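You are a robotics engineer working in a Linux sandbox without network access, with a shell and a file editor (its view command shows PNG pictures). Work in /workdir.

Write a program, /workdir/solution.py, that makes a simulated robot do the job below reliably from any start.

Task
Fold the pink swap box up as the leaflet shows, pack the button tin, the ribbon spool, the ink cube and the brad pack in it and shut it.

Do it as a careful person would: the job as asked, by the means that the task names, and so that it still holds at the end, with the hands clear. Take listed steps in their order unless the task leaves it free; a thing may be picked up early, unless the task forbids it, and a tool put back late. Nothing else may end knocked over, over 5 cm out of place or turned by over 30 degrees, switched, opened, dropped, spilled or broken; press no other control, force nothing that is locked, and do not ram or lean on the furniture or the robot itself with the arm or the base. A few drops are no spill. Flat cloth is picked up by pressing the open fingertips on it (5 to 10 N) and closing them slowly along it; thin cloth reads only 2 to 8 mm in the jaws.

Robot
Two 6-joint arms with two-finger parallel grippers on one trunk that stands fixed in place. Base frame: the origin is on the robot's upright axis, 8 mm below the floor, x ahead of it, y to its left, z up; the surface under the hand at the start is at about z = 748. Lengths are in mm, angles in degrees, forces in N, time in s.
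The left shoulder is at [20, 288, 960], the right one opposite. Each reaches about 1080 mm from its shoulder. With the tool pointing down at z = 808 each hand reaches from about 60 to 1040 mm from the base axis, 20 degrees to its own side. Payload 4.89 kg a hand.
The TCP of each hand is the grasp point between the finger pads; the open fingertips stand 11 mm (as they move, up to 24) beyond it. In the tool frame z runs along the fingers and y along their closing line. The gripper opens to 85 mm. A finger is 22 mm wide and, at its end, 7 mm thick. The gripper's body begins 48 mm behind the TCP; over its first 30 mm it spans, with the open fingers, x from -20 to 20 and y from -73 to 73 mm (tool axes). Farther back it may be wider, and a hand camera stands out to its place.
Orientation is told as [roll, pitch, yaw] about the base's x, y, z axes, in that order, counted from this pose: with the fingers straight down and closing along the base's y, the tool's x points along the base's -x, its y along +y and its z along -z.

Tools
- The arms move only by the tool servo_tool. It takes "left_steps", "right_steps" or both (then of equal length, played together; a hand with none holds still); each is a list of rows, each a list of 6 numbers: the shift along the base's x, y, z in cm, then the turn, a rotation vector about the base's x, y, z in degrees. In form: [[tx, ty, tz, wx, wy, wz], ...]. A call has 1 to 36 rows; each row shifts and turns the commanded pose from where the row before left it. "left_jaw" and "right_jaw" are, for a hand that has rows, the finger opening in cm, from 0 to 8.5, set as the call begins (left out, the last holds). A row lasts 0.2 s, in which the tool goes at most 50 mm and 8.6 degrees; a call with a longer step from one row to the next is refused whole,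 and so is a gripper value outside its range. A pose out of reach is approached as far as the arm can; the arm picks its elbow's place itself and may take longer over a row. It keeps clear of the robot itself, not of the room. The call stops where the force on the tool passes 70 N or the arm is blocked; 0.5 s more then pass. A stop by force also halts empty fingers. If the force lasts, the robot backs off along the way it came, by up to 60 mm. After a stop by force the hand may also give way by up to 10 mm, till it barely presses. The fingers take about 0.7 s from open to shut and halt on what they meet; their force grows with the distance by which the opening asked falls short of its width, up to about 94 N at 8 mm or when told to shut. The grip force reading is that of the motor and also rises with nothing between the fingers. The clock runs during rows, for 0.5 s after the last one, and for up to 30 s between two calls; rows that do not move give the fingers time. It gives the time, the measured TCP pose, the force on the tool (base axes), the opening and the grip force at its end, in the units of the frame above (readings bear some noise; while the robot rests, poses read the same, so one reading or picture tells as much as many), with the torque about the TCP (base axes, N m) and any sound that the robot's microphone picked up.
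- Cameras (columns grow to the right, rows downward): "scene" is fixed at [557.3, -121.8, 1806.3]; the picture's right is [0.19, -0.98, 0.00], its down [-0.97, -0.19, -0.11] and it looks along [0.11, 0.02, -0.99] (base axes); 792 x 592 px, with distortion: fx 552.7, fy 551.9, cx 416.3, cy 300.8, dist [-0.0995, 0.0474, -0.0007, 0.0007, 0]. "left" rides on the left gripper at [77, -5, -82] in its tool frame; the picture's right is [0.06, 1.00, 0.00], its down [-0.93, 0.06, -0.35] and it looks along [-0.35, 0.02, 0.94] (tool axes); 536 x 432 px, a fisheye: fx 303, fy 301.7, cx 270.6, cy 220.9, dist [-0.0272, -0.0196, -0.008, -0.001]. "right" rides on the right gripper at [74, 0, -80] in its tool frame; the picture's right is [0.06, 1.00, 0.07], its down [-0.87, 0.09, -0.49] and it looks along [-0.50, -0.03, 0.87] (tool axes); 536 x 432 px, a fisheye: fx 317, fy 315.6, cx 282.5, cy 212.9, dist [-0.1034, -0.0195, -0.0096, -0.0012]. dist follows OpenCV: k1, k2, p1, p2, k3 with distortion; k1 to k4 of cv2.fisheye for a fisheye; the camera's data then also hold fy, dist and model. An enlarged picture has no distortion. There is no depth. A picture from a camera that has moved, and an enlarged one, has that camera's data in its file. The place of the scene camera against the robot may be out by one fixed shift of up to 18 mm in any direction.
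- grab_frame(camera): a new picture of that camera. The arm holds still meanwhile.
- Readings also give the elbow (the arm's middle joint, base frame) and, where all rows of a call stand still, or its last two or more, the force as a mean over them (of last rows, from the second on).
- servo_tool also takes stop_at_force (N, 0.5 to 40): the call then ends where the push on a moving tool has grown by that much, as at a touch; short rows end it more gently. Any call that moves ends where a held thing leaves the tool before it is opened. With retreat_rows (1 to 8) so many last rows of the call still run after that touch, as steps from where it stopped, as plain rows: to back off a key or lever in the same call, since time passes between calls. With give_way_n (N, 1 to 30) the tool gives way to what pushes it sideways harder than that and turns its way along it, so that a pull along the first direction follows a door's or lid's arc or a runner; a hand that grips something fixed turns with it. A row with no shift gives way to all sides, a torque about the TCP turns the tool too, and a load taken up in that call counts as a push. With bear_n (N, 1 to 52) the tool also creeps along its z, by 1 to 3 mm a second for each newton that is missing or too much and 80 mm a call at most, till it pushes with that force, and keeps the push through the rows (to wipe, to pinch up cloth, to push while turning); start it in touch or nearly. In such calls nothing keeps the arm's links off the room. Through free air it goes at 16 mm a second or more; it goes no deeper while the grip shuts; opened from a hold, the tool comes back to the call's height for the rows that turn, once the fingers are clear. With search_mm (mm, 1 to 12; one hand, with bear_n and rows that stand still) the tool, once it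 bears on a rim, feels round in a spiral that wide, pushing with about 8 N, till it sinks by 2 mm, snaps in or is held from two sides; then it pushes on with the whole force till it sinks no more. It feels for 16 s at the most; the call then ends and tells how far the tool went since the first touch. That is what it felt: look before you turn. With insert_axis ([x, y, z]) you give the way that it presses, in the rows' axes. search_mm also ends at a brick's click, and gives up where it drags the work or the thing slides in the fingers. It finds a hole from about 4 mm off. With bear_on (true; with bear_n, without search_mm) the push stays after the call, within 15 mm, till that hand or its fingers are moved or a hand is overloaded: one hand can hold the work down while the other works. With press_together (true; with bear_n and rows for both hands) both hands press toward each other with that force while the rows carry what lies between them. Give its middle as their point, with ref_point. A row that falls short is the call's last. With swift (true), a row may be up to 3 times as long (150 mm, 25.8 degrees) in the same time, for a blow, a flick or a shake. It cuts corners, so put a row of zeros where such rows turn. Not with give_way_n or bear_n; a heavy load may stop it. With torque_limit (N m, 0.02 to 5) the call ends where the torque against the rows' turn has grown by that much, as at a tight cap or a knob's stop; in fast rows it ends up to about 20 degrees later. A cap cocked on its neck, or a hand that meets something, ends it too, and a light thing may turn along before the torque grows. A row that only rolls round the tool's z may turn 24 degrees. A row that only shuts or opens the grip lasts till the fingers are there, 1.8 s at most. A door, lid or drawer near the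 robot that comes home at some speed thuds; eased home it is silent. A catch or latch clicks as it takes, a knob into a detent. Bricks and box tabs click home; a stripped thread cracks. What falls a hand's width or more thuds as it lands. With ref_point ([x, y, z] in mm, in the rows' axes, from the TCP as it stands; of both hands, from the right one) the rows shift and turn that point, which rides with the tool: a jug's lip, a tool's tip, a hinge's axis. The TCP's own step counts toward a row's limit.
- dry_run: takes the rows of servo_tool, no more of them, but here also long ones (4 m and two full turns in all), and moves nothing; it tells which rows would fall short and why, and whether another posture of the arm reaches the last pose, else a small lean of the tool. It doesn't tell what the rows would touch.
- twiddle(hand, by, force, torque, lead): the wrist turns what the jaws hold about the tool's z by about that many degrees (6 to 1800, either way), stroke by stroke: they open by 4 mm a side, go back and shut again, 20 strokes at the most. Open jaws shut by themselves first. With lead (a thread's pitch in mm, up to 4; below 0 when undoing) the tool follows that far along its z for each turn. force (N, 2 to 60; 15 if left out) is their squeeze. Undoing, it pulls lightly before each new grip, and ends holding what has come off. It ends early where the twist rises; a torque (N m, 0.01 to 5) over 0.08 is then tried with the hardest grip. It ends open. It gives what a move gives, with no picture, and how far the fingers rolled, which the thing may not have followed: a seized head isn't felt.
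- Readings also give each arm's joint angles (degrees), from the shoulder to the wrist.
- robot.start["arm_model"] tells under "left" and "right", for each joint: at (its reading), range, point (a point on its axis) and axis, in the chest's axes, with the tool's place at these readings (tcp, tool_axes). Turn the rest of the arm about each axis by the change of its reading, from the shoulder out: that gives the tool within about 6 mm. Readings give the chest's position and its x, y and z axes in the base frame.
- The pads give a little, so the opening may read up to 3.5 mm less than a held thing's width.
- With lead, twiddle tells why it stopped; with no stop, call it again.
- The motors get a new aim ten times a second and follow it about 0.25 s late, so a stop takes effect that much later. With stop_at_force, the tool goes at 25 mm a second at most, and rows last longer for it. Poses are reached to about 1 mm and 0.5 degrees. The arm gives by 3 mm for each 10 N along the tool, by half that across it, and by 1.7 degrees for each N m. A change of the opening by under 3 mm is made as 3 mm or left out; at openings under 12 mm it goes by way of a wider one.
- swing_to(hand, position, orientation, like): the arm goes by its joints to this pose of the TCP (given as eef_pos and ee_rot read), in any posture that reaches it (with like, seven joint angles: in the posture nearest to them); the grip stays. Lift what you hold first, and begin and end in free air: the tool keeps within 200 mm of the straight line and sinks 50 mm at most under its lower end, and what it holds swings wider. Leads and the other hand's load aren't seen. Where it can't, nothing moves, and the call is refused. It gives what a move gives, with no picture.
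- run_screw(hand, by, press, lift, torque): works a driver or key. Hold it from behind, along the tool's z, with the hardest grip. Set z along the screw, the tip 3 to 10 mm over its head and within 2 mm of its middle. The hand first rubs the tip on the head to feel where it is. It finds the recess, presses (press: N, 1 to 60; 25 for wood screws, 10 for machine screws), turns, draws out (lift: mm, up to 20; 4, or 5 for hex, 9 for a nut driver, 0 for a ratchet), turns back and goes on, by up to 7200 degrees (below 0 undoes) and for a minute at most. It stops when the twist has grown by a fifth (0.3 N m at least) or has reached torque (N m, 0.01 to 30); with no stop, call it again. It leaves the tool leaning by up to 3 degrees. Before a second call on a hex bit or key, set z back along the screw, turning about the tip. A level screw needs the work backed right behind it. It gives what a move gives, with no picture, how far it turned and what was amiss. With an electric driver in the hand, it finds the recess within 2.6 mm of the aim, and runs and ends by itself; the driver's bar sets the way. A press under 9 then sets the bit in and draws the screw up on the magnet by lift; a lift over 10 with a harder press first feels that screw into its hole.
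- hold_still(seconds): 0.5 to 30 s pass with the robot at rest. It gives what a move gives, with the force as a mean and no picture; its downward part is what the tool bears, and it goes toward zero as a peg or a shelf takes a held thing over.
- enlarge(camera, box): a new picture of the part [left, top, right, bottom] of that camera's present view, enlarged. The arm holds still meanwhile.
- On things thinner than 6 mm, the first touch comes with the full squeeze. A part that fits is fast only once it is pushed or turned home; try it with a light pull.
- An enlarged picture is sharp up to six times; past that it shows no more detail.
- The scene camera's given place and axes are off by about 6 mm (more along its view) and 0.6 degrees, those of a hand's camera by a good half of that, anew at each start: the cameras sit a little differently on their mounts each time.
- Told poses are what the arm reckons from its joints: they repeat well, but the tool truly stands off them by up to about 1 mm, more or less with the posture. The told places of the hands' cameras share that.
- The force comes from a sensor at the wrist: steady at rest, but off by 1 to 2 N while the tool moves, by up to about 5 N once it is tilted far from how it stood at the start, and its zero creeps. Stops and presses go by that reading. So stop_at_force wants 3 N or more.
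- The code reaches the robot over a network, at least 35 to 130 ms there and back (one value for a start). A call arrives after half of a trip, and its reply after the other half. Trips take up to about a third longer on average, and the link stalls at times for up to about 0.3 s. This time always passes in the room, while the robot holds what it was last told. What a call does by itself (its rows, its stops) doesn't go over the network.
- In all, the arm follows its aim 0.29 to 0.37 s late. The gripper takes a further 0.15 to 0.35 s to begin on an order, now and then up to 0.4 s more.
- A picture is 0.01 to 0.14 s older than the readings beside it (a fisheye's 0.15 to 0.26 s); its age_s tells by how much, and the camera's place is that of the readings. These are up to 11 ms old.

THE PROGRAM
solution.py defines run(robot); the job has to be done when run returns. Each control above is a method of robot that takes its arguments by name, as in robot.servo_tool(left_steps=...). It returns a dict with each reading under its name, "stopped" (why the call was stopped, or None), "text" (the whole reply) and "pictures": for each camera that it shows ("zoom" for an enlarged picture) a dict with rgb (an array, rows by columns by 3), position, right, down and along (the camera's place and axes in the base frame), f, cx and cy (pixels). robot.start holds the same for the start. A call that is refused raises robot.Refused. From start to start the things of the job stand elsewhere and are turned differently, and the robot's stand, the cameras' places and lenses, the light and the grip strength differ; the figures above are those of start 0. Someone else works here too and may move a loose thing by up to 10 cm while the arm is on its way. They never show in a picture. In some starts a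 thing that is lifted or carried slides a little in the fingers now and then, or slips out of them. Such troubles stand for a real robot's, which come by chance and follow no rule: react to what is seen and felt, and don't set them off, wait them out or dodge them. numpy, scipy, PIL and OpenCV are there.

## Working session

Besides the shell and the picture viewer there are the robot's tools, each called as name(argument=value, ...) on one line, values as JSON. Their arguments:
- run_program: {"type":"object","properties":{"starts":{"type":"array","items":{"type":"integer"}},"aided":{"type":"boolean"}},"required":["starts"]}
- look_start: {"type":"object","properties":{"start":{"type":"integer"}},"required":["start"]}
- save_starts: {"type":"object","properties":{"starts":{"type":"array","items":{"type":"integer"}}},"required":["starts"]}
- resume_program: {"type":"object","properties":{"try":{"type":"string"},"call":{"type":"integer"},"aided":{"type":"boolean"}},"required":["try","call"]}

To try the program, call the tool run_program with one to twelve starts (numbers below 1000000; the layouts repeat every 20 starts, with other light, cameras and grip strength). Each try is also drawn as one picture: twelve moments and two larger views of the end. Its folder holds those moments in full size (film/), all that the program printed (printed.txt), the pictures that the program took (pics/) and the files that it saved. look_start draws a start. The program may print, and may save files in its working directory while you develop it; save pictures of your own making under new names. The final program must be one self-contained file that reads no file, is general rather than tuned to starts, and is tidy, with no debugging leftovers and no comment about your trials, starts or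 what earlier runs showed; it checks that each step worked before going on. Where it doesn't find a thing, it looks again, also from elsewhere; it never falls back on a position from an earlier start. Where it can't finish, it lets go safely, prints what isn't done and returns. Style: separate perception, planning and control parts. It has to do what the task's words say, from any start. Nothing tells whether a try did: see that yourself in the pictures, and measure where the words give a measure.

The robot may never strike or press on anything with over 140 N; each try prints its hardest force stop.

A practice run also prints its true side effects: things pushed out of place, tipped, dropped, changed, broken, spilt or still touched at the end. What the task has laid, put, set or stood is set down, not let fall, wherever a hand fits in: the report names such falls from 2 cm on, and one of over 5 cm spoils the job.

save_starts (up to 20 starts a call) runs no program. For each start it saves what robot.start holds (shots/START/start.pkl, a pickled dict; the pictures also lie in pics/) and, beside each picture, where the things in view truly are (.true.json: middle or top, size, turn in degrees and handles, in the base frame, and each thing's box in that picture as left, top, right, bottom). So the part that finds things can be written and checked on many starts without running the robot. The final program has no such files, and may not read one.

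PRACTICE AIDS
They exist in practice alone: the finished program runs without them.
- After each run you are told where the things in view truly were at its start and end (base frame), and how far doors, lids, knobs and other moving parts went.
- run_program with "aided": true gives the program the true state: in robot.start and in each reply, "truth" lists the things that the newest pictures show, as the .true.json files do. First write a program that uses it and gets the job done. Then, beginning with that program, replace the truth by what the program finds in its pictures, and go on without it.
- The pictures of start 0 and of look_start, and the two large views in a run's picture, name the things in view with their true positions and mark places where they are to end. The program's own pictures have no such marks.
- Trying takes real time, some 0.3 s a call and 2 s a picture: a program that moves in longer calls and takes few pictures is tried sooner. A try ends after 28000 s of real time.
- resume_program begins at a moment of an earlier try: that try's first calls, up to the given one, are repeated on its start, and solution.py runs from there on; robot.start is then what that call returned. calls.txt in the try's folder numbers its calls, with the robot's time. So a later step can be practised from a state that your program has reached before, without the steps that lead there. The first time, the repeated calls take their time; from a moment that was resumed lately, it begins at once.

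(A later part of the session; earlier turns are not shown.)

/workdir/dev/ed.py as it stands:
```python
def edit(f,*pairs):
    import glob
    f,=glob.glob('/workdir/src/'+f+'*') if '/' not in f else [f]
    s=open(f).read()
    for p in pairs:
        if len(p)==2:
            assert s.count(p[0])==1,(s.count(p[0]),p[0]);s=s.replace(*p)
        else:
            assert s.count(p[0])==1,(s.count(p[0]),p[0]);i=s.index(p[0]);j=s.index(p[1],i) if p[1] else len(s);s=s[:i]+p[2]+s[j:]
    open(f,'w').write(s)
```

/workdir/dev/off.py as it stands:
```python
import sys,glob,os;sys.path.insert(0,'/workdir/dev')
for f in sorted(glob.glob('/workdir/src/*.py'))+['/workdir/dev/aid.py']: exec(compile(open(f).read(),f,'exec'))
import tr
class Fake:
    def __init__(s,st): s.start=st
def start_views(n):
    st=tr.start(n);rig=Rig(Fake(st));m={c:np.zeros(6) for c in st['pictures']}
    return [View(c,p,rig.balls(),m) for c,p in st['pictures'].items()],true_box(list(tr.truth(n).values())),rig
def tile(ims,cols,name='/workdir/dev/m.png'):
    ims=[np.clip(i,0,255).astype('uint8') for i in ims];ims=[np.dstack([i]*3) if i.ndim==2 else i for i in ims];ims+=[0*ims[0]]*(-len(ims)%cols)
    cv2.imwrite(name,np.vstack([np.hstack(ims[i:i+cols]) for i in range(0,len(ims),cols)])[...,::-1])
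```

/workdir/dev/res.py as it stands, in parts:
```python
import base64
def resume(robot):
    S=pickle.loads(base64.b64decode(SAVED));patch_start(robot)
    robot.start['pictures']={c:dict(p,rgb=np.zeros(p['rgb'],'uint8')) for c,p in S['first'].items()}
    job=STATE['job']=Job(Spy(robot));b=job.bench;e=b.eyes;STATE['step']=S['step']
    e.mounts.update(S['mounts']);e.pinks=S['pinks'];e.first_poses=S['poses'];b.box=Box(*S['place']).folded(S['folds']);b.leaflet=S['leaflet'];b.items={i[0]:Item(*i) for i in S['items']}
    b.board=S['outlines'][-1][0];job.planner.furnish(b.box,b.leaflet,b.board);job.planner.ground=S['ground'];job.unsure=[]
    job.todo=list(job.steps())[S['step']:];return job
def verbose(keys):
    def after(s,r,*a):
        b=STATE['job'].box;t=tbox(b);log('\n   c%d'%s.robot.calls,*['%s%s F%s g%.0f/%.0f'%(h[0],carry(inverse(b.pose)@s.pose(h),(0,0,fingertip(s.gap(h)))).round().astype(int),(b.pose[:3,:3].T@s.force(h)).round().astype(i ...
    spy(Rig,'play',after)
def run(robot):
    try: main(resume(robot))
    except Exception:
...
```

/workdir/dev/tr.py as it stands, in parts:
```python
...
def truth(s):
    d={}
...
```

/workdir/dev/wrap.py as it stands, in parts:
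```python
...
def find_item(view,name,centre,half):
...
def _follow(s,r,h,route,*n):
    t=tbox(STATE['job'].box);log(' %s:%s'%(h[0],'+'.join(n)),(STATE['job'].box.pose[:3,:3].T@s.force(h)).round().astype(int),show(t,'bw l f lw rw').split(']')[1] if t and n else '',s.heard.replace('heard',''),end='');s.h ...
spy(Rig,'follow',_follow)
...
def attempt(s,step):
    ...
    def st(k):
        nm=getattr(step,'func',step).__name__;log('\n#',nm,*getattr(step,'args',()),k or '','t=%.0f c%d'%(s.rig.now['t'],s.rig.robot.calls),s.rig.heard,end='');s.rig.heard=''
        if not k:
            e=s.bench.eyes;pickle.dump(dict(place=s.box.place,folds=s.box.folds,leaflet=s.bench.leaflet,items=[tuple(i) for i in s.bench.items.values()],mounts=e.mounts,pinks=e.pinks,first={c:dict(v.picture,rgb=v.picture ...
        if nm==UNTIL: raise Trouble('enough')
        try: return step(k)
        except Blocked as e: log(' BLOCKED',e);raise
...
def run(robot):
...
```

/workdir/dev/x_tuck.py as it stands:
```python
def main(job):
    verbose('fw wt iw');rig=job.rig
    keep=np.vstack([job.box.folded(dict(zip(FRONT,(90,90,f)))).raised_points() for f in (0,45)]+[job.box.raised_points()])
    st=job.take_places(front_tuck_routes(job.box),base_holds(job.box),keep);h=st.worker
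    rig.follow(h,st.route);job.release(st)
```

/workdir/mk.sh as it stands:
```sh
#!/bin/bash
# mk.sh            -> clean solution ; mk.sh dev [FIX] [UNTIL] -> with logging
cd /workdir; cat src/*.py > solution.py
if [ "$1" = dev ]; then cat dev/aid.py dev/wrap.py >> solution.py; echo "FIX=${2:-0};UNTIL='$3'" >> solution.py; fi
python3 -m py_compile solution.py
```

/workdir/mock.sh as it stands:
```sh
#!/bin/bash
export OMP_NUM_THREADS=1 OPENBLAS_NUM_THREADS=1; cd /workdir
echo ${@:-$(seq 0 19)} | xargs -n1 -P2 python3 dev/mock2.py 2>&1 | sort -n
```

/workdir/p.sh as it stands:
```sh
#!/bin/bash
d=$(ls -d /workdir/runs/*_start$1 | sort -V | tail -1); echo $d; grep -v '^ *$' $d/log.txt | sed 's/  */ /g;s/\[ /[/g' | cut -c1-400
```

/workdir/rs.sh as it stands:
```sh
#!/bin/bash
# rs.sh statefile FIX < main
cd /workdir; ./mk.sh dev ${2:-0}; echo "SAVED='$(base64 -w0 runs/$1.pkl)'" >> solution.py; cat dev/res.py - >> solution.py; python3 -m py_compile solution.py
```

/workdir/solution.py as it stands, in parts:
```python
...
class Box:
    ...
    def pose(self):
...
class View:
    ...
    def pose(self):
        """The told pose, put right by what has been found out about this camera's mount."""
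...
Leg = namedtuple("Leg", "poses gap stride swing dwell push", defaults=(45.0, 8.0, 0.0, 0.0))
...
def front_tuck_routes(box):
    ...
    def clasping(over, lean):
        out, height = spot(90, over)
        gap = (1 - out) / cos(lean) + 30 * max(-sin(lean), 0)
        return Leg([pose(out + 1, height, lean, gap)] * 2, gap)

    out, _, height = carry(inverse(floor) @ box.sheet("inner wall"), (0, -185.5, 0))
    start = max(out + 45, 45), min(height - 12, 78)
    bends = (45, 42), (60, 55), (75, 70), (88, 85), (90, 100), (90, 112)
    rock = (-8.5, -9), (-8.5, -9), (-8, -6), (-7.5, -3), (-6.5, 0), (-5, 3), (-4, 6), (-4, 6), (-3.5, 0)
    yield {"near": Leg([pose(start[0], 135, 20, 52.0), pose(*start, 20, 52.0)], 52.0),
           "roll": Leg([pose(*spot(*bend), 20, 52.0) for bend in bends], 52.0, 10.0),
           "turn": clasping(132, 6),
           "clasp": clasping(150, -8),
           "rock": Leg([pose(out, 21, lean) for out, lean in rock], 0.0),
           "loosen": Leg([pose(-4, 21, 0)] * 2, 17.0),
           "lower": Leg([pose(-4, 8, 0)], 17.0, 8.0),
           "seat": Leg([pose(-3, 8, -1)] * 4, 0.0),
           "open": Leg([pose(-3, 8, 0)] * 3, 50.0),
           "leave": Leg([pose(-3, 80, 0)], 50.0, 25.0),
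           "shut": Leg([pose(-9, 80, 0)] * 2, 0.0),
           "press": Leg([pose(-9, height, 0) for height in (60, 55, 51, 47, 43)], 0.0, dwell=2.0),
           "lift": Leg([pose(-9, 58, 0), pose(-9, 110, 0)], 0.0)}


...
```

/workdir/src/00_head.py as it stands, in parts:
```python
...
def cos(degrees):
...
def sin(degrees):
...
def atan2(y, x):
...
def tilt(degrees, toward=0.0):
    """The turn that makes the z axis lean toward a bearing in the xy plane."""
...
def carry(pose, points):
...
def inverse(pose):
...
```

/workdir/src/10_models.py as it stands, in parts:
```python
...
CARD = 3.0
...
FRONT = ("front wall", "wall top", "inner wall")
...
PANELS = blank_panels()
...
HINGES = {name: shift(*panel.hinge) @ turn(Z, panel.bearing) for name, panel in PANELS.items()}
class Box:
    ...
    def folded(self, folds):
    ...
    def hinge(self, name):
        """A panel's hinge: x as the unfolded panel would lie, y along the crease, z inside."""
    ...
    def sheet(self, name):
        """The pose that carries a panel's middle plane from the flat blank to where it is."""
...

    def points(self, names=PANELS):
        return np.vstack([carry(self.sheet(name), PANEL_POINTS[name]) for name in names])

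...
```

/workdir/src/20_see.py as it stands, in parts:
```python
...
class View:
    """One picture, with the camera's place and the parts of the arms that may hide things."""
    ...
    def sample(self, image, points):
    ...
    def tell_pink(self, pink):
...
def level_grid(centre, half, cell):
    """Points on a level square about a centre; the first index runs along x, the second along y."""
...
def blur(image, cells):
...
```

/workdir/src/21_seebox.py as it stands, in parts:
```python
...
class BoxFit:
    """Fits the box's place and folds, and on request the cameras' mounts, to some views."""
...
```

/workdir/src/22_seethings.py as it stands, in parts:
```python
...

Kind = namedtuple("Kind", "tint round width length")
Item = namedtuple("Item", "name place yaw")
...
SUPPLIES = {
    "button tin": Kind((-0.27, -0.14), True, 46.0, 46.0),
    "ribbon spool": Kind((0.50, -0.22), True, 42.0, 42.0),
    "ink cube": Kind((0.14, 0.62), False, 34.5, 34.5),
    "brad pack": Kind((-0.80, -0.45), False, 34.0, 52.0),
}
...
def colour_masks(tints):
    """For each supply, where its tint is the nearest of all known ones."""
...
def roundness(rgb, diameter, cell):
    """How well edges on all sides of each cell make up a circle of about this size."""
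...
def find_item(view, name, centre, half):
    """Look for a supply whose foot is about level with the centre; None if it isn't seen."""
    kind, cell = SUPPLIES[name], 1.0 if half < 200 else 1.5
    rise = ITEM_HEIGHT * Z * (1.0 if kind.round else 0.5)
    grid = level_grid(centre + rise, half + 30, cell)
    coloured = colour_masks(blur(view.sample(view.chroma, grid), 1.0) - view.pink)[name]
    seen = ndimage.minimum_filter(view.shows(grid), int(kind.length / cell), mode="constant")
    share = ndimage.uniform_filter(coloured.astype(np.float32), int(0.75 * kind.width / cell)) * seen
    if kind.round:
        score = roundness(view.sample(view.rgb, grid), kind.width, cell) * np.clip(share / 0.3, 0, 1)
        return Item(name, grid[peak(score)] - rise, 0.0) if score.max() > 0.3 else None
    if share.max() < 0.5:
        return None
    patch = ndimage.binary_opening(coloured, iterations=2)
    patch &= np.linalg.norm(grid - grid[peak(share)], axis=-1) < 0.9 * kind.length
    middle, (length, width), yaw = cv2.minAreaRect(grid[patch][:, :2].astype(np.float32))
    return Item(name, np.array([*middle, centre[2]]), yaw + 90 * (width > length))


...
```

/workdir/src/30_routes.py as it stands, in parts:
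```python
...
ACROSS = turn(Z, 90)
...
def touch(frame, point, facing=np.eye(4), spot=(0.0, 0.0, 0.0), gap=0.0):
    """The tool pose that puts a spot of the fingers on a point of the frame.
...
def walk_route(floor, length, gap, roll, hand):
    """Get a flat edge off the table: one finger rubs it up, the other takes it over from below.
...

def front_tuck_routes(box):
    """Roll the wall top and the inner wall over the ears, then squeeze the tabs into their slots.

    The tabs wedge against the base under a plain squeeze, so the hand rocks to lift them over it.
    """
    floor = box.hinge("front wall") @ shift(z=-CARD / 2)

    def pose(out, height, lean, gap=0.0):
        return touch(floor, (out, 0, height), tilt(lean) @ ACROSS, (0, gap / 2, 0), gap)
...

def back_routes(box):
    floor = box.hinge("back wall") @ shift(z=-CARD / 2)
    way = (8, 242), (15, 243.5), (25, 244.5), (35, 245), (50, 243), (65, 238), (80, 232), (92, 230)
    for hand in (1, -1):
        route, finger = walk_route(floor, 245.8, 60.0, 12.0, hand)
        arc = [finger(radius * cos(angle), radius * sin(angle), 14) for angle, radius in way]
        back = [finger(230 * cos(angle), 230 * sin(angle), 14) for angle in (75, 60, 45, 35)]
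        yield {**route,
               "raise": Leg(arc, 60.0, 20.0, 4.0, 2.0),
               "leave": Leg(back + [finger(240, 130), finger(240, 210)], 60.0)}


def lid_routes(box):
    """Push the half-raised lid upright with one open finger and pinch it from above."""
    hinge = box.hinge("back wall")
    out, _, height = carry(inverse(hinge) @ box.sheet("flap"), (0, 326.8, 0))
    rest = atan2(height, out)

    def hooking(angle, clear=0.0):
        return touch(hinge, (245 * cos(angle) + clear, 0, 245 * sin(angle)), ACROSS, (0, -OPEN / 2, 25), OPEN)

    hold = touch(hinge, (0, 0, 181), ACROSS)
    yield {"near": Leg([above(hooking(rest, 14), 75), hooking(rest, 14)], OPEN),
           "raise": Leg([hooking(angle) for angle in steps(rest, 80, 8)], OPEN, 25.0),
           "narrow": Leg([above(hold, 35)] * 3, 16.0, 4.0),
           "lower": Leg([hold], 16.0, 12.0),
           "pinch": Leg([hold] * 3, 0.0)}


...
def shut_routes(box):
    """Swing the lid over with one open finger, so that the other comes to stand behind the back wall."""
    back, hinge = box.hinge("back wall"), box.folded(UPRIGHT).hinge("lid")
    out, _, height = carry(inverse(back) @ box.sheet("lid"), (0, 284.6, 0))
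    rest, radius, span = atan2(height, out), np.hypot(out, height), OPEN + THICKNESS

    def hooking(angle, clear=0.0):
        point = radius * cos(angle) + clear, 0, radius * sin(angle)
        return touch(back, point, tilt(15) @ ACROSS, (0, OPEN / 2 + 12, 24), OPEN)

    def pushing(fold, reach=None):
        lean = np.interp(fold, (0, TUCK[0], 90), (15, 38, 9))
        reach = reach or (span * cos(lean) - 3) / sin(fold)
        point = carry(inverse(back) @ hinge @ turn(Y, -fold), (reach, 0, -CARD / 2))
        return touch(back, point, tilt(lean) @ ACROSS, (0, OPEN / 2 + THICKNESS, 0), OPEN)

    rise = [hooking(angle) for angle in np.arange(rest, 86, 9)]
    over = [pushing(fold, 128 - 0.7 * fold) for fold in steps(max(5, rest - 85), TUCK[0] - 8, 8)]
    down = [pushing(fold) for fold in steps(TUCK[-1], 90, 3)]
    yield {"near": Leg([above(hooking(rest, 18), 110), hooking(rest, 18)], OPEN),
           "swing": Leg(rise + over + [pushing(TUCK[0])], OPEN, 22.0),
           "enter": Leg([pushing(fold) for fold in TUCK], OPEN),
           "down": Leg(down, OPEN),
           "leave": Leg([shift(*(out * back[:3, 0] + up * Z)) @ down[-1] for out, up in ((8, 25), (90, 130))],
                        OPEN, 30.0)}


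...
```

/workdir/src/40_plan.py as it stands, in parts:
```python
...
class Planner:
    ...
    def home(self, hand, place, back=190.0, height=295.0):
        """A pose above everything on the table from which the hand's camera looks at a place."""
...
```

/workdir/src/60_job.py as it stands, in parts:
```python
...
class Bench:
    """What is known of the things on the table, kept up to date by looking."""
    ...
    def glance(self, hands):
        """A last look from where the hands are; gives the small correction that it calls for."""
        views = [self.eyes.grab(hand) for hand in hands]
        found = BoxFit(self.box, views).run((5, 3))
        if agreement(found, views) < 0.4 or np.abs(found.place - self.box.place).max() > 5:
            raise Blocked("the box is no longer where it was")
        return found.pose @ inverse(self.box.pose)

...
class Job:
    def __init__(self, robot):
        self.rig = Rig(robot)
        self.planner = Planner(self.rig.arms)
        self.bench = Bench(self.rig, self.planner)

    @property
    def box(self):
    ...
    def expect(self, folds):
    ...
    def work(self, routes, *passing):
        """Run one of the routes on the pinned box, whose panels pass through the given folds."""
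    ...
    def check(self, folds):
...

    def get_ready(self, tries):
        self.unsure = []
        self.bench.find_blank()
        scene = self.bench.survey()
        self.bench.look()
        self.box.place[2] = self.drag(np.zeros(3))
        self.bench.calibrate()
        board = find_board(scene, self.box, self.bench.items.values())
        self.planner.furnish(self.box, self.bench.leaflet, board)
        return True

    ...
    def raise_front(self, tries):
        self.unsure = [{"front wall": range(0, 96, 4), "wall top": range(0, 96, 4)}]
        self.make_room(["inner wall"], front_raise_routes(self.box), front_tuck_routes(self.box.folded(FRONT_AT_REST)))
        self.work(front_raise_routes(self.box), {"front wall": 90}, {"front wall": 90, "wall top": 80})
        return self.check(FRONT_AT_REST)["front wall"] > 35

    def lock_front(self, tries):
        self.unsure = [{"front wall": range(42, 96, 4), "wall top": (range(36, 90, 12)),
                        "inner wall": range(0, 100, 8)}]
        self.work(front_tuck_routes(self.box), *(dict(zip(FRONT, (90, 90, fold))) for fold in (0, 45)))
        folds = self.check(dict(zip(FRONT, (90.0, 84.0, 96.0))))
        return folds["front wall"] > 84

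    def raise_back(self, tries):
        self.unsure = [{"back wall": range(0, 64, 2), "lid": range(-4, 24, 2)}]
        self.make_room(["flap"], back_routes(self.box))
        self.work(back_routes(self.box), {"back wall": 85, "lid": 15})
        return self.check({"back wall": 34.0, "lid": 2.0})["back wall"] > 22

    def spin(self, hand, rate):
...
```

```bash
cd /workdir && ./p.sh 9
```

```text
/workdir/runs/038_start9
 c1 l[-33 69 111] F[2 2 2] g0/44 r[0 -182 126] F[0 -1 0] g52/0 t0 fw=50 wt=37 iw=3 glance [-1. 0.3]
 c4 l[-1 36 8] F[-3 -7 37] g0/44 t0 fw=50 wt=37 iw=3 press l 37N
 c5 r[0 -184 69] F[0 -1 0] g52/0 t0 fw=50 wt=37 iw=3 
 c6 r[-1 -67 33] F[2 -2 6] g53/2 t0 fw=90 wt=93 iw=20 
 c7 r[-1 -66 30] F[-2 0 5] g36/1 t0 fw=90 wt=98 iw=38 
 c8 r[0 -71 26] F[1 3 6] g32/2 t0 fw=90 wt=98 iw=58 
 c9 r[0 -75 29] F[2 -1 16] g14/54 t0 fw=89 wt=81 iw=87 
 c10 r[0 -76 22] F[0 8 -2] g18/5 t0 fw=89 wt=79 iw=89 
 c11 r[0 -74 16] F[0 7 14] g18/4 t0 fw=89 wt=79 iw=89 
 c12 r[0 -75 16] F[1 8 12] g16/54 t0 fw=89 wt=75 iw=95 
 c13 r[0 -80 12] F[-1 0 0] g50/0 t0 fw=89 wt=72 iw=101 
 c14 r[0 -80 84] F[-1 0 -1] g50/0 t0 fw=89 wt=72 iw=101 
 c15 r[0 -73 81] F[0 0 -1] g0/44 t0 fw=89 wt=72 iw=101 
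 c16 r[0 -73 54] F[2 -2 22] g0/43 t0 fw=89 wt=72 iw=101 dwell 36N 21N wt=72 iw=100 fw=89
 c18 r[0 -74 111] F[-1 0 -1] g0/44 t0 fw=89 wt=72 iw=100 r: [-1 0 -1] 
 c19 l[-34 69 112] F[2 2 2] g0/44 t0 fw=89 wt=72 iw=100 
```

```bash
cd /workdir && python3 - <<'E'
exec(open('dev/ed.py').read())
edit('30',("    rock = (-8.5, -9)","    yield {","    rock = zip(np.linspace(-9, -4, 11), np.clip(np.linspace(-13, 13, 11), -9, 8))\n"),
('''           "rock": Leg([pose(out, 21''','''           "leave": Leg([pose(-3, 80''','''           "rock": Leg([pose(out, 24, lean) for out, lean in rock], 0.0),
           "loosen": Leg([pose(-7, 24, 0)] * 3, 42.0),
           "lower": Leg([pose(-6, 4, 0)], 42.0, 12.0),
           "seat": Leg([pose(out, 4, 0) for out in (-6, -5, -4, -3, -3)], 0.0),
           "open": Leg([pose(-3, 4, 0)] * 3, 50.0),
'''))
E
./rs.sh 030_start9/state_151 < dev/x_tuck.py && grep -c "np.linspace(-13, 13" solution.py
```

```text
1
```

resume_program(try="030_start9", call=151, aided=true)

```text
start 9: the program ran to its end; ended at 291 s after 19 calls; force stops 0; side effects: none; picture: runs/039_start9/film.png
truly, at the start (base frame, mm): pink swap box middle [544.0, 93.0, 747.0], turned -70.0 degrees; button tin middle [441.0, -205.0, 761.0], turned 14.0 degrees; pink swap box inside top [545.0, 94.0, 748.0], turned -70.0 degrees; ribbon spool middle [474.0, -332.0, 761.0], turned 78.0 degrees; ink cube middle [434.0, -261.0, 761.0], turned -11.0 degrees; brad pack middle [524.0, -224.0, 760.0], turned -120.0 degrees; supplies board middle [471.0, -258.0, 748.0], turned -120.0 degrees; pink swap box back wall middle [644.0, 129.0, 747.0], turned to -0.0 degrees (shut 90.0, open 0.0); pink swap box left side middle [505.0, 203.0, 747.0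], turned to 0.0 degrees (shut 90.0, open 0.0); pink swap box front wall middle [443.0, 57.0, 747.0], turned to -0.0 degrees (shut 90.0, open 0.0); pink swap box right side middle [583.0, -17.0, 747.0], turned to 0.0 degrees (shut 90.0, open 0.0); pink swap box left back ear middle [605.0, 238.0, 747.0], turned to 0.0 degrees (shut 90.0, open 0.0); pink swap box wall top middle [417.0, 47.0, 747.0], turned to -0.0 degrees (shut 90.0, open 0.0); pink swap box left front ear middle [403.0, 166.0, 747.0], turned to -0.0 degrees (shut 90.0, open 0.0); pink swap box right back ear middle [683.0, 19.0, 747.0], turned to 0.0 degrees (shut 90.0, open 0.0); pink swap box inner wall middle [390.0, 38.0, 747.0], turned to -0.0 degrees (shut 90.0, open 0.0)
truly, at the end (base frame, mm): pink swap box middle [553.0, 93.0, 747.0], turned -70.0 degrees; button tin middle [441.0, -205.0, 761.0], turned 14.0 degrees; pink swap box inside top [555.0, 94.0, 748.0], turned -70.0 degrees; ribbon spool middle [474.0, -332.0, 761.0], turned 78.0 degrees; ink cube middle [434.0, -261.0, 761.0], turned -11.0 degrees; brad pack middle [524.0, -224.0, 760.0], turned -120.0 degrees; pink swap box wall top middle [479.0, 67.0, 797.0], turned to 89.5 degrees (shut 90.0, open 0.0); pink swap box inner wall middle [483.0, 68.0, 772.0], turned to 89.6 degrees (shut 90.0, open 0.0); pink swap box front wall middle [476.0, 66.0, 772.0], turned to 89.4 degrees (shut 90.0, open 0.0); pink swap box left back ear middle [607.0, 180.0, 772.0], turned to 87.2 degrees (shut 90.0, open 0.0); pink swap box left front ear middle [458.0, 125.0, 772.0], turned to 89.6 degrees (shut 90.0, open 0.0); pink swap box right front ear middle [501.0, 8.0, 772.0], turned to 89.6 degrees (shut 90.0, open 0.0); pink swap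 box left side middle [522.0, 180.0, 772.0], turned to 90.0 degrees (shut 90.0, open 0.0); pink swap box back wall middle [654.0, 130.0, 747.0], turned to 0.0 degrees (shut 90.0, open 0.0); pink swap box right back ear middle [649.0, 60.0, 772.0], turned to 88.8 degrees (shut 90.0, open 0.0); pink swap box right side middle [584.0, 7.0, 772.0], turned to 90.0 degrees (shut 90.0, open 0.0)
truly, parts that move: pink swap box back wall turns from 90 (shut) to 0 (open) degrees: -0 at the start, -0 to -0 on the way, 0 at the end; pink swap box left side turns from 90 (shut) to 0 (open) degrees: 0 at the start, 0 to 90 on the way, 90 at the end; pink swap box front wall turns from 90 (shut) to 0 (open) degrees: -0 at the start, -0 to 90.5 on the way, 89.4 at the end; pink swap box right side turns from 90 (shut) to 0 (open) degrees: 0 at the start, 0 to 90 on the way, 90 at the end; pink swap box left back ear turns from 90 (shut) to 0 (open) degrees: 0 at the start, 0 to 87.2 on the way, 87.2 at the end; pink swap box wall top turns from 90 (shut) to 0 (open) degrees: -0 at the start, -0 to 98.3 on the way, 89.5 at the end; pink swap box left front ear turns from 90 (shut) to 0 (open) degrees: -0 at the start, -0 to 90 on the way, 89.6 at the end; pink swap box right back ear turns from 90 (shut) to 0 (open) degrees: 0 at the start, 0 to 88.8 on the way, 88.8 at the end
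```

```bash
cd /workdir && ./p.sh 9
```

```text
/workdir/runs/039_start9
 c1 l[-33 69 111] F[2 2 2] g0/44 r[0 -183 126] F[0 -1 0] g52/0 t0 fw=50 wt=37 iw=3 glance [-1. 0.3]
 c4 l[-1 35 8] F[-3 -7 38] g0/44 t0 fw=50 wt=37 iw=3 press l 38N
 c5 r[0 -183 70] F[0 0 0] g52/0 t0 fw=50 wt=37 iw=3 
 c6 r[-1 -66 34] F[-2 -2 6] g53/2 t0 fw=90 wt=93 iw=17 
 c7 r[0 -65 30] F[0 -1 5] g36/1 t0 fw=90 wt=98 iw=36 
 c8 r[-1 -71 27] F[-1 4 6] g32/1 t0 fw=90 wt=98 iw=56 
 c9 r[-1 -77 30] F[1 6 10] g11/54 t0 fw=90 wt=66 iw=110 
 c10 r[0 -76 27] F[-1 1 -1] g42/0 t0 fw=90 wt=70 iw=108 
 c11 r[-1 -77 7] F[-1 0 0] g42/0 t0 fw=90 wt=70 iw=108 
 c12 r[0 -77 5] F[3 5 -1] g9/54 t0 fw=90 wt=71 iw=109 
 c13 r[0 -77 9] F[-1 0 -1] g50/0 t0 fw=90 wt=72 iw=107 
 c14 r[-1 -80 85] F[0 0 -1] g50/0 t0 fw=90 wt=72 iw=106 
 c15 r[-1 -74 81] F[0 -1 0] g0/41 t0 fw=90 wt=73 iw=106 
 c16 r[-1 -72 53] F[2 -2 18] g0/42 t0 fw=90 wt=89 iw=90 heard: click, click dwell 37N 19N wt=90 iw=90 fw=90
 c18 r[0 -74 111] F[-1 0 -1] g0/41 t0 fw=89 wt=90 iw=90 heard: click, click r: [-1 0 -1] : click, click
 c19 l[-34 68 112] F[2 2 2] g0/44 t0 fw=89 wt=90 iw=90 
```

```bash
cd /workdir && grep -v '^ *$' runs/030_start0/log.txt | sed 's/  */ /g' | cut -c1-330; grep feel runs/030_start9/log.txt | sed 's/  */ /g' | cut -c1-200
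```

```text
# get_ready t=0 c0 I1 bra [ 2.5 -7.4 1.1] I2 ink [ 2.6 -7.2 -1.3] I3 rib [ 1.6 -5.3] I4 but [ 2.2 -5.3]
 L5 [ 1.5 -6.6 -4.7 -0.2] 0.80 
 press l 25N drag [0. 0.] 746.9
 L6 [ 1.1 -6.4 -1.1 -0.2] 0.70 
# raise_side left side t=20 c18 glance [-0.3 -0.4] press r 33N feel -1.5mm 2.2N feel 0.0mm 8.2N dwell 11N 32N ls=159 lfe=-73 lbe=-73 l: [0 0 0] 
 L7 [-0.6 -0.1 -1.3 0. ] 0.96 ls=93 lfe=-40 lbe=-39
# raise_side right side t=54 c37 glance [-0.2 -0.2] press l 33N feel 0.0mm 4.6N feel -2.0mm 7.3N dwell 32N 10N rs=158 rfe=-70 rbe=-70 r: [ 0 -1 0] 
 L8 [-0.6 0.1 -1.3 0.1] 0.95 ls=93 rs=92 lfe=-40 rfe=-40(-2) lbe=-39 rbe=-37
# fold_ear left front ear t=88 c56 glance [-0.6 -0.6] press r 35N dwell 2N 34N lfe=150 l: [ 0 -1 0] 
 L9 [-0.5 0. -1.2 0.1] 0.95 ls=91 rs=92 lfe=90(+2) rfe=-40(-2) lbe=-39 rbe=-37
# fold_ear left back ear t=114 c69 glance [-0.2 -0.5] press r 28N dwell 1N 28N lbe=149 l: [ 0 -1 0] 
 L10 [-0.5 0.2 -1.2 0.1] 0.96 ls=88 rs=92 lfe=90(+3) rfe=-40(-2) lbe=88 rbe=-37
# fold_ear right front ear t=141 c82 glance [ 0.5 -0.6] press l 32N dwell 32N 1N rfe=147 rs=88 r: [0 0 0] 
 L11 [-0.2 0. -1.2 -0.1] 0.96 ls=88 rs=88 lfe=90(+3) rfe=88(+2) lbe=88 rbe=-37
# fold_ear right back ear t=165 c95 glance [0.5 0.3] press r 29N dwell 0N 30N rbe=149 l: [ 0 -1 0] 
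 L12 [-0.5 0.1 -1.2 -0.1] 0.96 ls=88 rs=88 lfe=90(+3) rfe=88 lbe=88 rbe=88
# square_side left side t=190 c108 glance [-0.4 -0. ] press r 31N dwell 9N 30N ls=92 l: [ 0 -1 0] 
 L13 [-0.2 0.5 -1.2 -0.1] 0.97 ls=92 rs=88 lfe=90(+3) rfe=88(+2) lbe=88 rbe=88
# square_side right side t=208 c121 glance [ 0.1 -0.3] press l 25N dwell 27N 12N rs=92 r: [0 0 0] 
 L14 [-0.7 0.1 -1.2 -0. ] 0.97 ls=92 rs=92 lfe=90(+2) rfe=88(+2) lbe=88 rbe=88
# raise_front t=227 c134 glance [ 0.1 -0.7] press l 25N feel 0.0mm 3.8N feel -2.0mm 5.6N dwell 24N 5N iw=14 wt=70 fw=90 r: [ 0 -1 0] 
 L15 [ 0. -0.1 -1.1 -0.1] 0.96 fw=49 wt=31(-7) iw=13(+9) ls=92 rs=90 lfe=89 rfe=88 lbe=88 rbe=88
# lock_front t=256 c151 glance [-0.3 0.6] press l 29N r: [ 0 -1 0] 
 L16 [-0.1 0. -1.1 -0.1] 0.91 fw=89 wt=92(+14) iw=97(-4) ls=91 rs=90 lfe=84(-5) rfe=83(-7) lbe=88 rbe=88
 FIX
# raise_back t=284 c170 glance [0. 0.4] press r 29N feel 0.0mm 2.9N feel -0.9mm 8.5N dwell 0N 30N bw=49 l: [ 0 -1 -1] 
 L17 [-0.2 0.4 -1.1 -0.1] 0.91 fw=88(-2) wt=89(+9) iw=100 bw=19 l=24 f=4(+3) ls=91 rs=90 lfe=84(-6) rfe=84(-6) lbe=89(+2) rbe=88 lw=3(+3)
 FIX
# raise_back 1 t=315 c187 glance ! BLOCKED the box is no longer where it was
 L18 [-0.4 0.3 -1.1 -0.1] 0.91 fw=88(-2) wt=90(+10) iw=99 bw=16 l=22 f=3 ls=91 rs=90 lfe=85(-5) rfe=83(-6) lbe=88 rbe=88 lw=2(+2)
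 FIX
# raise_back 2 t=327 c198 glance ! BLOCKED the box is no longer where it was
 L19 [ 0.2 0.2 -1.1 -0.1] 0.90 fw=87(-2) wt=89(+10) iw=100 bw=16 l=22 f=2 ls=91 rs=91 lfe=84(-6) rfe=84(-6) lbe=89(+2) rbe=88 lw=2(+2)
 FIX
# raise_back 3 t=339 c209 glance [-0.7 0.9] press r 28N feel 0.0mm 3.4N feel 3.7mm 3.9N dwell 0N 29N bw=52 l: [0 0 0] 
 L20 [ 0.3 -0.1 -1.1 0.1] 0.87 fw=88(-2) wt=92(+13) iw=97(-3) bw=22 l=25 f=2 ls=91 rs=90 lfe=84(-6) rfe=83(-7) lbe=89 rbe=89 lw=2(+2)
 FIX
# raise_back 4 t=371 c227 glance [4.7 4.6] press r 28N feel 0.0mm 4.8N feel 2.1mm 5.0N dwell 1N 29N bw=54 l: [0 0 0] 
 L21 [ 0.3 0.1 -1.1 -0.1] 0.86 fw=89 wt=78(-2) iw=99 bw=19 l=25 f=2 ls=91 rs=91 lfe=84(-5) rfe=83(-7) lbe=89(+2) rbe=88 lw=2(+2)
 FIX
real 736.7187268733978
# raise_side left side t=20 c18 glance [0.1 0.4] press r 30N feel 0.0mm 4.0N feel -1.6mm 6.5N dwell 13N 31N ls=160 lfe=-74 lbe=-74 l: [ 0 -1 0] 
# raise_side right side t=53 c37 glance [0.8 0.4] press l 37N feel 0.0mm 2.8N feel 0.0mm 7.6N dwell 37N 10N rs=159 rfe=-73 rbe=-73 r: [ 0 -1 -1] 
# raise_front t=223 c133 glance [0.3 0.8] press l 34N feel -2.0mm 3.1N feel -2.0mm 6.9N dwell 34N 3N iw=13 wt=70 fw=90 rfe=90 rs=89 r: [-1 0 -2] 
 glance [1.2 0.9] press r 28N feel 2.0mm 2.8N feel 0.0mm 8.4N dwell 1N 29N bw=44 l: [-1 -1 0] 
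 glance [1.7 0.8] press r 27N feel 0.0mm 2.0N feel 4.0mm 3.0N dwell 1N 28N iw=55 fw=52 bw=46 wt=56 l: [-1 -1 -1] 
```

```bash
cd /workdir && head -3 runs/030_start9/log.txt; ls runs/030_start9/*item*; cat >> dev/off.py <<'E'
def load(f):
    d=pickle.load(open(f,'rb'));vs=[]
    for v in d['views']:
        w=View(v['camera'],dict(v['picture'],rgb=cv2.imdecode(v['picture']['rgb'],1)),v['balls'],d['mounts']);w.tell_pink(v['pink']);vs.append(w)
    d['views']=vs;return d
E
python3 - <<'E'
exec(open('dev/off.py').read())
d=load('runs/030_start9/004_item.pkl');v=d['views'][0]
i=find_item(v,d['name'],d['centre'],d['half']);print(i,d['truth']['button tin'],v.pink)
g=level_grid(d['centre']+19.5*Z,150,1.0);rgb=v.sample(v.rgb,g);t=blur(v.sample(v.chroma,g),1)-v.pink
m=colour_masks(t);r=roundness(rgb,46,1.0)
tile([cv2.resize(np.float32(x),None,fx=1.5,fy=1.5) for x in(rgb*1.3,m['button tin']*255.,r*400)],3)
E
```

```text
# get_ready  t=0 c0  I1 bra [-0.1 -2.3  0.3] I2 ink [-0.6 -1.7  1.5] I3 rib [-0.4 -1.5] I4 but [ 86.  -23.2]
  L5 [-2.1 -2.6 -0.7 -0.1] 0.82 
runs/030_start9/001_item.pkl
runs/030_start9/002_item.pkl
runs/030_start9/003_item.pkl
runs/030_start9/004_item.pkl
Item(name='button tin', place=array([ 527. , -228.2,  750.4]), yaw=0.0) {'name': 'button tin', 'centre': [441.0, -205.0, 761.0], 'size': [44.0, 44.0, 20.0], 'yaw': 14.0, 'tilt': 0, 'foot_top_z': [751.0, 771.0]} [ 0.3 -0. ]
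```

View /workdir/dev/m.png

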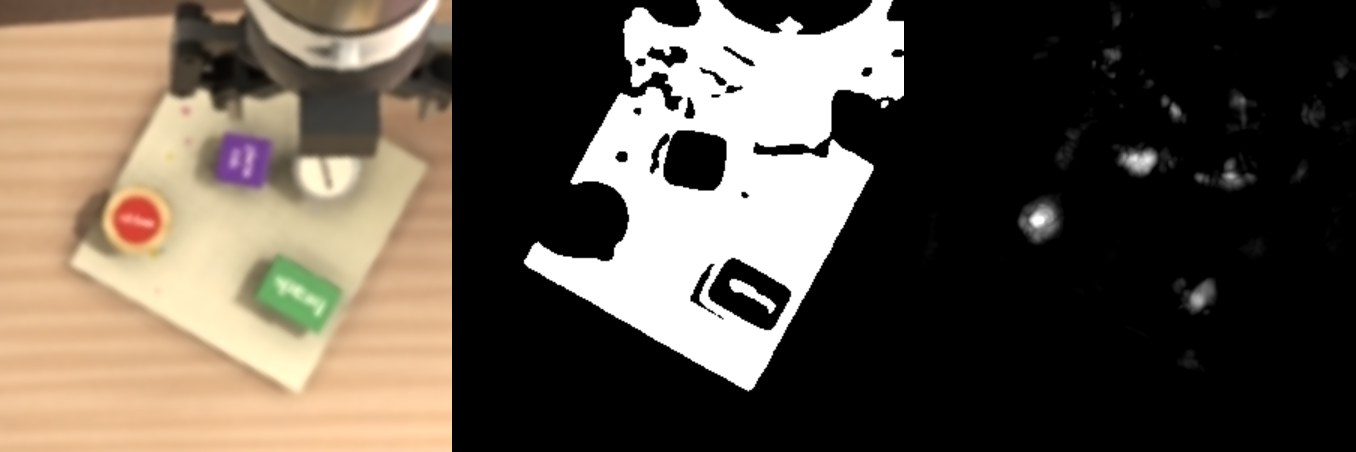

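```bash
cd /workdir && python3 - <<'E'
exec(open('dev/ed.py').read())
edit('22',('"tint round width length")','"tint cover round width length")'),
('(-0.27, -0.14), True','(-0.27, -0.14), 0.65, True'),('(0.50, -0.22), True','(0.50, -0.22), 0.25, True'),('(0.14, 0.62), False','(0.14, 0.62), 0.5, False'),('(-0.80, -0.45), False','(-0.80, -0.45), 0.5, False'),
(" * np.clip(share / 0.3, 0, 1)"," * (share > kind.cover)"),("if share.max() < 0.5:","if share.max() < kind.cover:"))
edit('30',("def front_tuck_routes(box):","def back_routes",'''def astride(box, out, height, lean=0.0, gap=0.0):
    """A pose across the front wall, told by the fingertips' middle or, with a gap, by the inner one."""
    return touch(box.hinge("front wall"), (out, 0, height - CARD / 2), tilt(lean) @ ACROSS,
                 (0, gap / 2, 0), gap)


def front_roll_route(box):
    """Roll the wall top and the inner wall over the ears, till the tabs stand on the base.

    The tabs would wedge there under a plain squeeze, so the hand rocks to lift them on.
    """
    def spot(wall, over):
        top = min(97, max(over / 2, over - 10))
        out, height = box.folded(dict(zip(FRONT, (wall, top, over - top)))).reach("inner wall", 35)
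        return out - CARD / 2 * sin(wall + over), height - 1

    def clasping(over, lean):
        out, height = spot(90, over)
        gap = (1 - out) / cos(lean) + 30 * max(-sin(lean), 0)
        return Leg([astride(box, out + 1, height, lean, gap)] * 2, gap)

    out, height = box.reach("inner wall")
    start = max(out + 45, 45), 78 if box.folds["inner wall"] < 25 else height + 8
    bends = (45, 42), (60, 55), (75, 70), (88, 85), (90, 100), (90, 112)
    rock = zip(np.linspace(-9, -4, 11), np.clip(np.linspace(-13, 13, 11), -9, 8))
    return {"near": Leg([astride(box, start[0], 135, 20, 52), astride(box, *start, 20, 52)], 52.0),
            "roll": Leg([astride(box, *spot(*bend), 20, 52) for bend in bends], 52.0, 10.0),
            "turn": clasping(132, 6),
            "clasp": clasping(150, -8),
            "rock": Leg([astride(box, out, 24, lean) for out, lean in rock], 0.0)}


def front_lock_routes(box):
    """Squeeze the tabs over their slots and press them home."""
    rolled = box.folds["front wall"] > 80
    yield {**({"near": Leg([astride(box, -7, 125)], 42.0)} if rolled else front_roll_route(box)),
           "loosen": Leg([astride(box, -7, 24)] * 3, 42.0, 25.0),
           "lower": Leg([astride(box, -6, 4)], 42.0, 12.0),
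           "seat": Leg([astride(box, out, 4) for out in (-6, -5, -4, -3, -3)], 0.0),
           "open": Leg([astride(box, -3, 4)] * 3, 50.0),
           "rise": Leg([astride(box, -3, 80)], 50.0, 25.0),
           "shut": Leg([astride(box, -9, 80)] * 2, 0.0),
           "press": Leg([astride(box, -9, height) for height in (60, 55, 51, 47, 43)], 0.0, dwell=1.5),
           "leave": Leg([astride(box, -9, 58), astride(box, -9, 125)], 0.0)}


'''),
("    way = (8, 242)","\n\n\ndef lid_routes",'''    way = ((8, 243), (15, 244.5), (25, 246), (35, 247), (50, 248), (65, 248), (76, 245), (85, 240),
           (93, 236))
    for hand in (1, -1):
        route, finger = walk_route(floor, 245.8, 60.0, 12.0, hand)
        arc = [finger(radius * cos(angle), radius * sin(angle), 14) for angle, radius in way]
        yield {**route,
               "raise": Leg(arc, 60.0, 20.0, 4.0, 2.0),
               "leave": Leg(arc[-2:3:-1] + [finger(215, 140), finger(245, 150), finger(245, 220)], 60.0)}'''),
('''    out, _, height = carry(inverse(hinge) @ box.sheet("flap"), (0, 326.8, 0))
    rest = atan2(height, out)
''','''    out, height = box.reach("flap")
    rest, radius = atan2(height, out), np.hypot(out, height)
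'''),("(245 * cos(angle) + clear, 0, 245 * sin(angle))","(radius * cos(angle) + clear, 0, radius * sin(angle))"),
('''    out, _, height = carry(inverse(back) @ box.sheet("lid"), (0, 284.6, 0))
''','''    out, height = box.reach("lid")
'''))
edit('10',("    def points(self, names",'''    def reach(self, name, radius=None):
        """How far out from the base and how high a panel's end, or a point on its way, stands."""
        point = carry(self.sheet(name) @ HINGES[name], (radius or PANELS[name].length) * X)
        while PANELS[name].parent != "base":
            name = PANELS[name].parent
        out, _, height = carry(inverse(self.hinge(name)), point)
        return out, height + CARD / 2

    def points(self, names'''))
edit('60',("        self.bench = Bench(self.rig, self.planner)\n","        self.bench = Bench(self.rig, self.planner)\n        self.unsure = []\n"),
("    def get_ready(self, tries):\n        self.unsure = []\n","    def get_ready(self, tries):\n"),
("        found = BoxFit(self.box, views).run((5, 3))\n","        bent = [name for name, fold in self.box.folds.items() if abs(fold) > 10]\n        found = BoxFit(self.box, views, bent).run((5, 3))\n"),
("front_tuck_routes(self.box.folded","front_lock_routes(self.box.folded"),
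("        self.work(front_tuck_routes(self.box), *","    def raise_back",'''        self.work(front_lock_routes(self.box), *(dict(zip(FRONT, (90, 90, fold))) for fold in (0, 45)))
        locked = dict.fromkeys(FRONT, 90.0)
        if self.check(locked)["front wall"] < 84 or ("click" not in self.rig.heard and tries < 2):
            return False
        self.expect(locked)
        return True

'''),
('''        return self.check({"back wall": 34.0, "lid": 2.0})["back wall"] > 22''','''        self.check({"back wall": 34.0, "lid": 2.0})
        return self.box.reach("flap")[1] > 90'''),
('range(0, 64, 2), "lid": range(-4, 24, 2)}]','range(0, 64, 2), "lid": range(-4, 40, 2)}]'))
E
sed -i 's/front_tuck_routes/front_lock_routes/g' dev/mock2.py; sed -i "s/s.heard.replace('heard',''),end='');s.heard=''/s.heard[STATE.get('h',0):].replace('heard',''),end='');STATE['h']=len(s.heard)/; s/s.rig.robot.calls),s.rig.heard,end='');s.rig.heard=''/s.rig.robot.calls),s.rig.heard[STATE.get('h',0):],end='');STATE['h']=len(s.rig.heard)/" dev/wrap.py; grep -c "STATE\['h'\]" dev/wrap.py; ./mk.sh dev 0; cat dev/mock2.py; timeout 500 ./mock.sh 0 13
```

```text
2
exec(open('/workdir/dev/off.py').read())
class Mock:
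    class Refused(Exception): pass
    def __init__(s,n):
        s.start=tr.start(n);s.r=dict(s.start,text='',stopped=None);s.rig=Rig(s);s.calls=0;s.log={};s.pics=0
    def bad(s,k,v,lim):
        if v<lim and os.environ.get('V'):
            import traceback;print('  ',k,round(v),[f.name for f in traceback.extract_stack()][2:-3],[(s.rig.aims[h][:3,3]-s.job.box.place[:3]).round() for h in HANDS],s.job.box.place.round())
        if v<lim: s.log[k]=min(s.log.get(k,99),round(v))
    def servo_tool(s,swift=False,**a):
        k=3 if swift else 1;P={h:[s.rig.aims[h]] for h in HANDS};s.calls+=1
        for h in HANDS:
            rows=a.get(h+'_steps')
            if not rows: continue
            assert len(rows)<=36;n=len(rows);P[h]=[]
            for r in rows:
                assert np.linalg.norm(r[:3])<=5*k and np.linalg.norm(r[3:])<=8.6*k,r
                for _ in range(k):
                    p=turn(r[3:],1/k)@s.rig.aims[h];p[:3,3]=s.rig.aims[h][:3,3]+np.array(r[:3])*10/k;s.rig.aims[h]=p;P[h].append(p)
            s.bad('ease',float(s.rig.arms[h].ease(P[h])),-2)
            s.r[h+'_eef_pos']=p[:3,3];s.r[h+'_ee_rot']=Rotation.from_matrix((p@DOWN)[:3,:3]).as_euler('xyz',degrees=True)
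            if h+'_jaw' in a: assert 0<=a[h+'_jaw']<=8.5;s.r[h+'_opening']=a[h+'_jaw']*10
        (c,r),(d,q)=B=[s.rig.arms[h].balls(P[h],s.r[h+'_opening']) for h in HANDS]
        s.bad('arms'+'T'*swift,(np.linalg.norm(c[:,:,None]-d[:,None],axis=-1)-r[:,None]-q).min(),5)
        for h,(c,r) in zip(HANDS,B):
            s.bad('obst',(s.job.planner.obstacles.query(c)[0]-r).min(),3)
            if swift and len(P[h])>1: s.bad('cardT',(cKDTree(s.job.box.points()).query(c)[0]-r).min(),8)
        s.r['t']+=n*.2+.7;return dict(s.r)
    def hold_still(s,seconds): s.r['t']+=seconds;return dict(s.r)
def go(n):
    m=Mock(n);job=m.job=Job(m);b=job.bench;T=tr.truth(n);b.find_blank();first=b.eyes.first['scene'];out=[]
    def grab(*a): m.pics+=1;return first
    b.eyes.grab=grab;G=globals();G['track_box']=lambda box,*a:box;b.glance=lambda h:np.eye(4)
    def survey():
        b.park();b.leaflet=find_leaflet(first,b.box)
        for k in SUPPLIES: b.items[k]=Item(k,np.array([*T[k]['centre'][:2],b.table+6]),T[k]['yaw'])
        return first
    def cal():
        h=job.planner.nearest(b.box.place);b.look()
        for y in (-85,85): b.go({h:job.planner.overhead(h,b.box.place,y),OTHER[h]:job.planner.home(OTHER[h],b.box.place,330)})
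    b.survey=survey;b.calibrate=cal
    def spot(k,v,c,half): b.items[k]=b.items[k]._replace(place=np.array([*c[:2],b.table+6]));return b.items[k]
    b.spot=spot;R=job.rig;R.feel=lambda *a:np.zeros(3);R.holding=lambda h:True;R.gap=lambda h:max(2.9,m.r[h+'_opening'])
    R.press=lambda h,p,d:R.move({h:[p]})
    for nm in ('take_places','drag','spin'):
        def w(f,nm):
            def g(*a):
                y=job.box.place[3];r=f(*a);out.append('%s%.0f'%(r.worker[0],r.score) if nm=='take_places' else 'D%s'%(a[0]@job.box.pose[:3,:2]).round().astype(int) if nm=='drag' else 'S%.0f'%(job.box.place[3]-y));return r
            return g
        setattr(job,nm,w(getattr(job,nm),nm))
    f=job.planner.fetch
    def fetch(*a): r=f(*a);out.append('F%s%.0f'%((r.worker or '-')[0],r.score));return r
    job.planner.fetch=fetch;t=time.time()
    for i,(name,step) in enumerate(job.steps()):
        try: step(0)
        except Blocked as e: out.append('BLOCKED(%s %s)'%(name,e));break
        if m.log: out.append('!%d%s'%(i,m.log));m.log={}
    print(n,' '.join(out[1:]).replace("'",''),'| t=%.0f calls=%d pics=%d cpu=%.0f'%(m.r['t'],m.calls,m.pics,time.time()-t),flush=True)
for n in sys.argv[1:]: go(int(n))
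0 l37 r35 l37 l39 r37 l37 r35 r29 l38 l37 S45 S-75 S30 Fr28 Fr29 Fr27 Fr29 l37 | t=407 calls=190 pics=56 cpu=31
13 l37 r35 l32 l37 l37 r38 D[49 23] l32 l26 D[ -2 -15] l37 l37 S-135 S30 S135 Fr27 Fr29 Fr28 Fr28 l37 | t=426 calls=200 pics=62 cpu=28
```

```bash
cd /workdir && python3 - <<'E'
exec(open('dev/ed.py').read())
edit('30',("out - CARD / 2 * sin(wall + over), height - 1","out + CARD / 2 * sin(wall + over), height - 0.5"),
('''    out, height = box.reach("inner wall")
''','''            "roll": Leg([astride''','''    bends = (45, 42), (60, 55), (75, 70), (88, 85), (90, 100), (90, 112)
    if box.folds["inner wall"] < 25:
        out = 45 + max(box.reach("inner wall")[0], 0)
        start = {"near": Leg([astride(box, out, height, 20, 52) for height in (135, 78)], 52.0)}
    else:
        way, bends = ((-5, 145), (-5, 76), (-57, 75)), bends[3:]
        start = {"near": Leg([astride(box, *point, 32, 70) for point in way], 70.0, 15.0)}
    rock = zip(np.linspace(-9, -4, 11), np.clip(np.linspace(-13, 13, 11), -9, 8))
    return {**start,
'''))
E
./mk.sh dev 0
```

```text
(no output)
```

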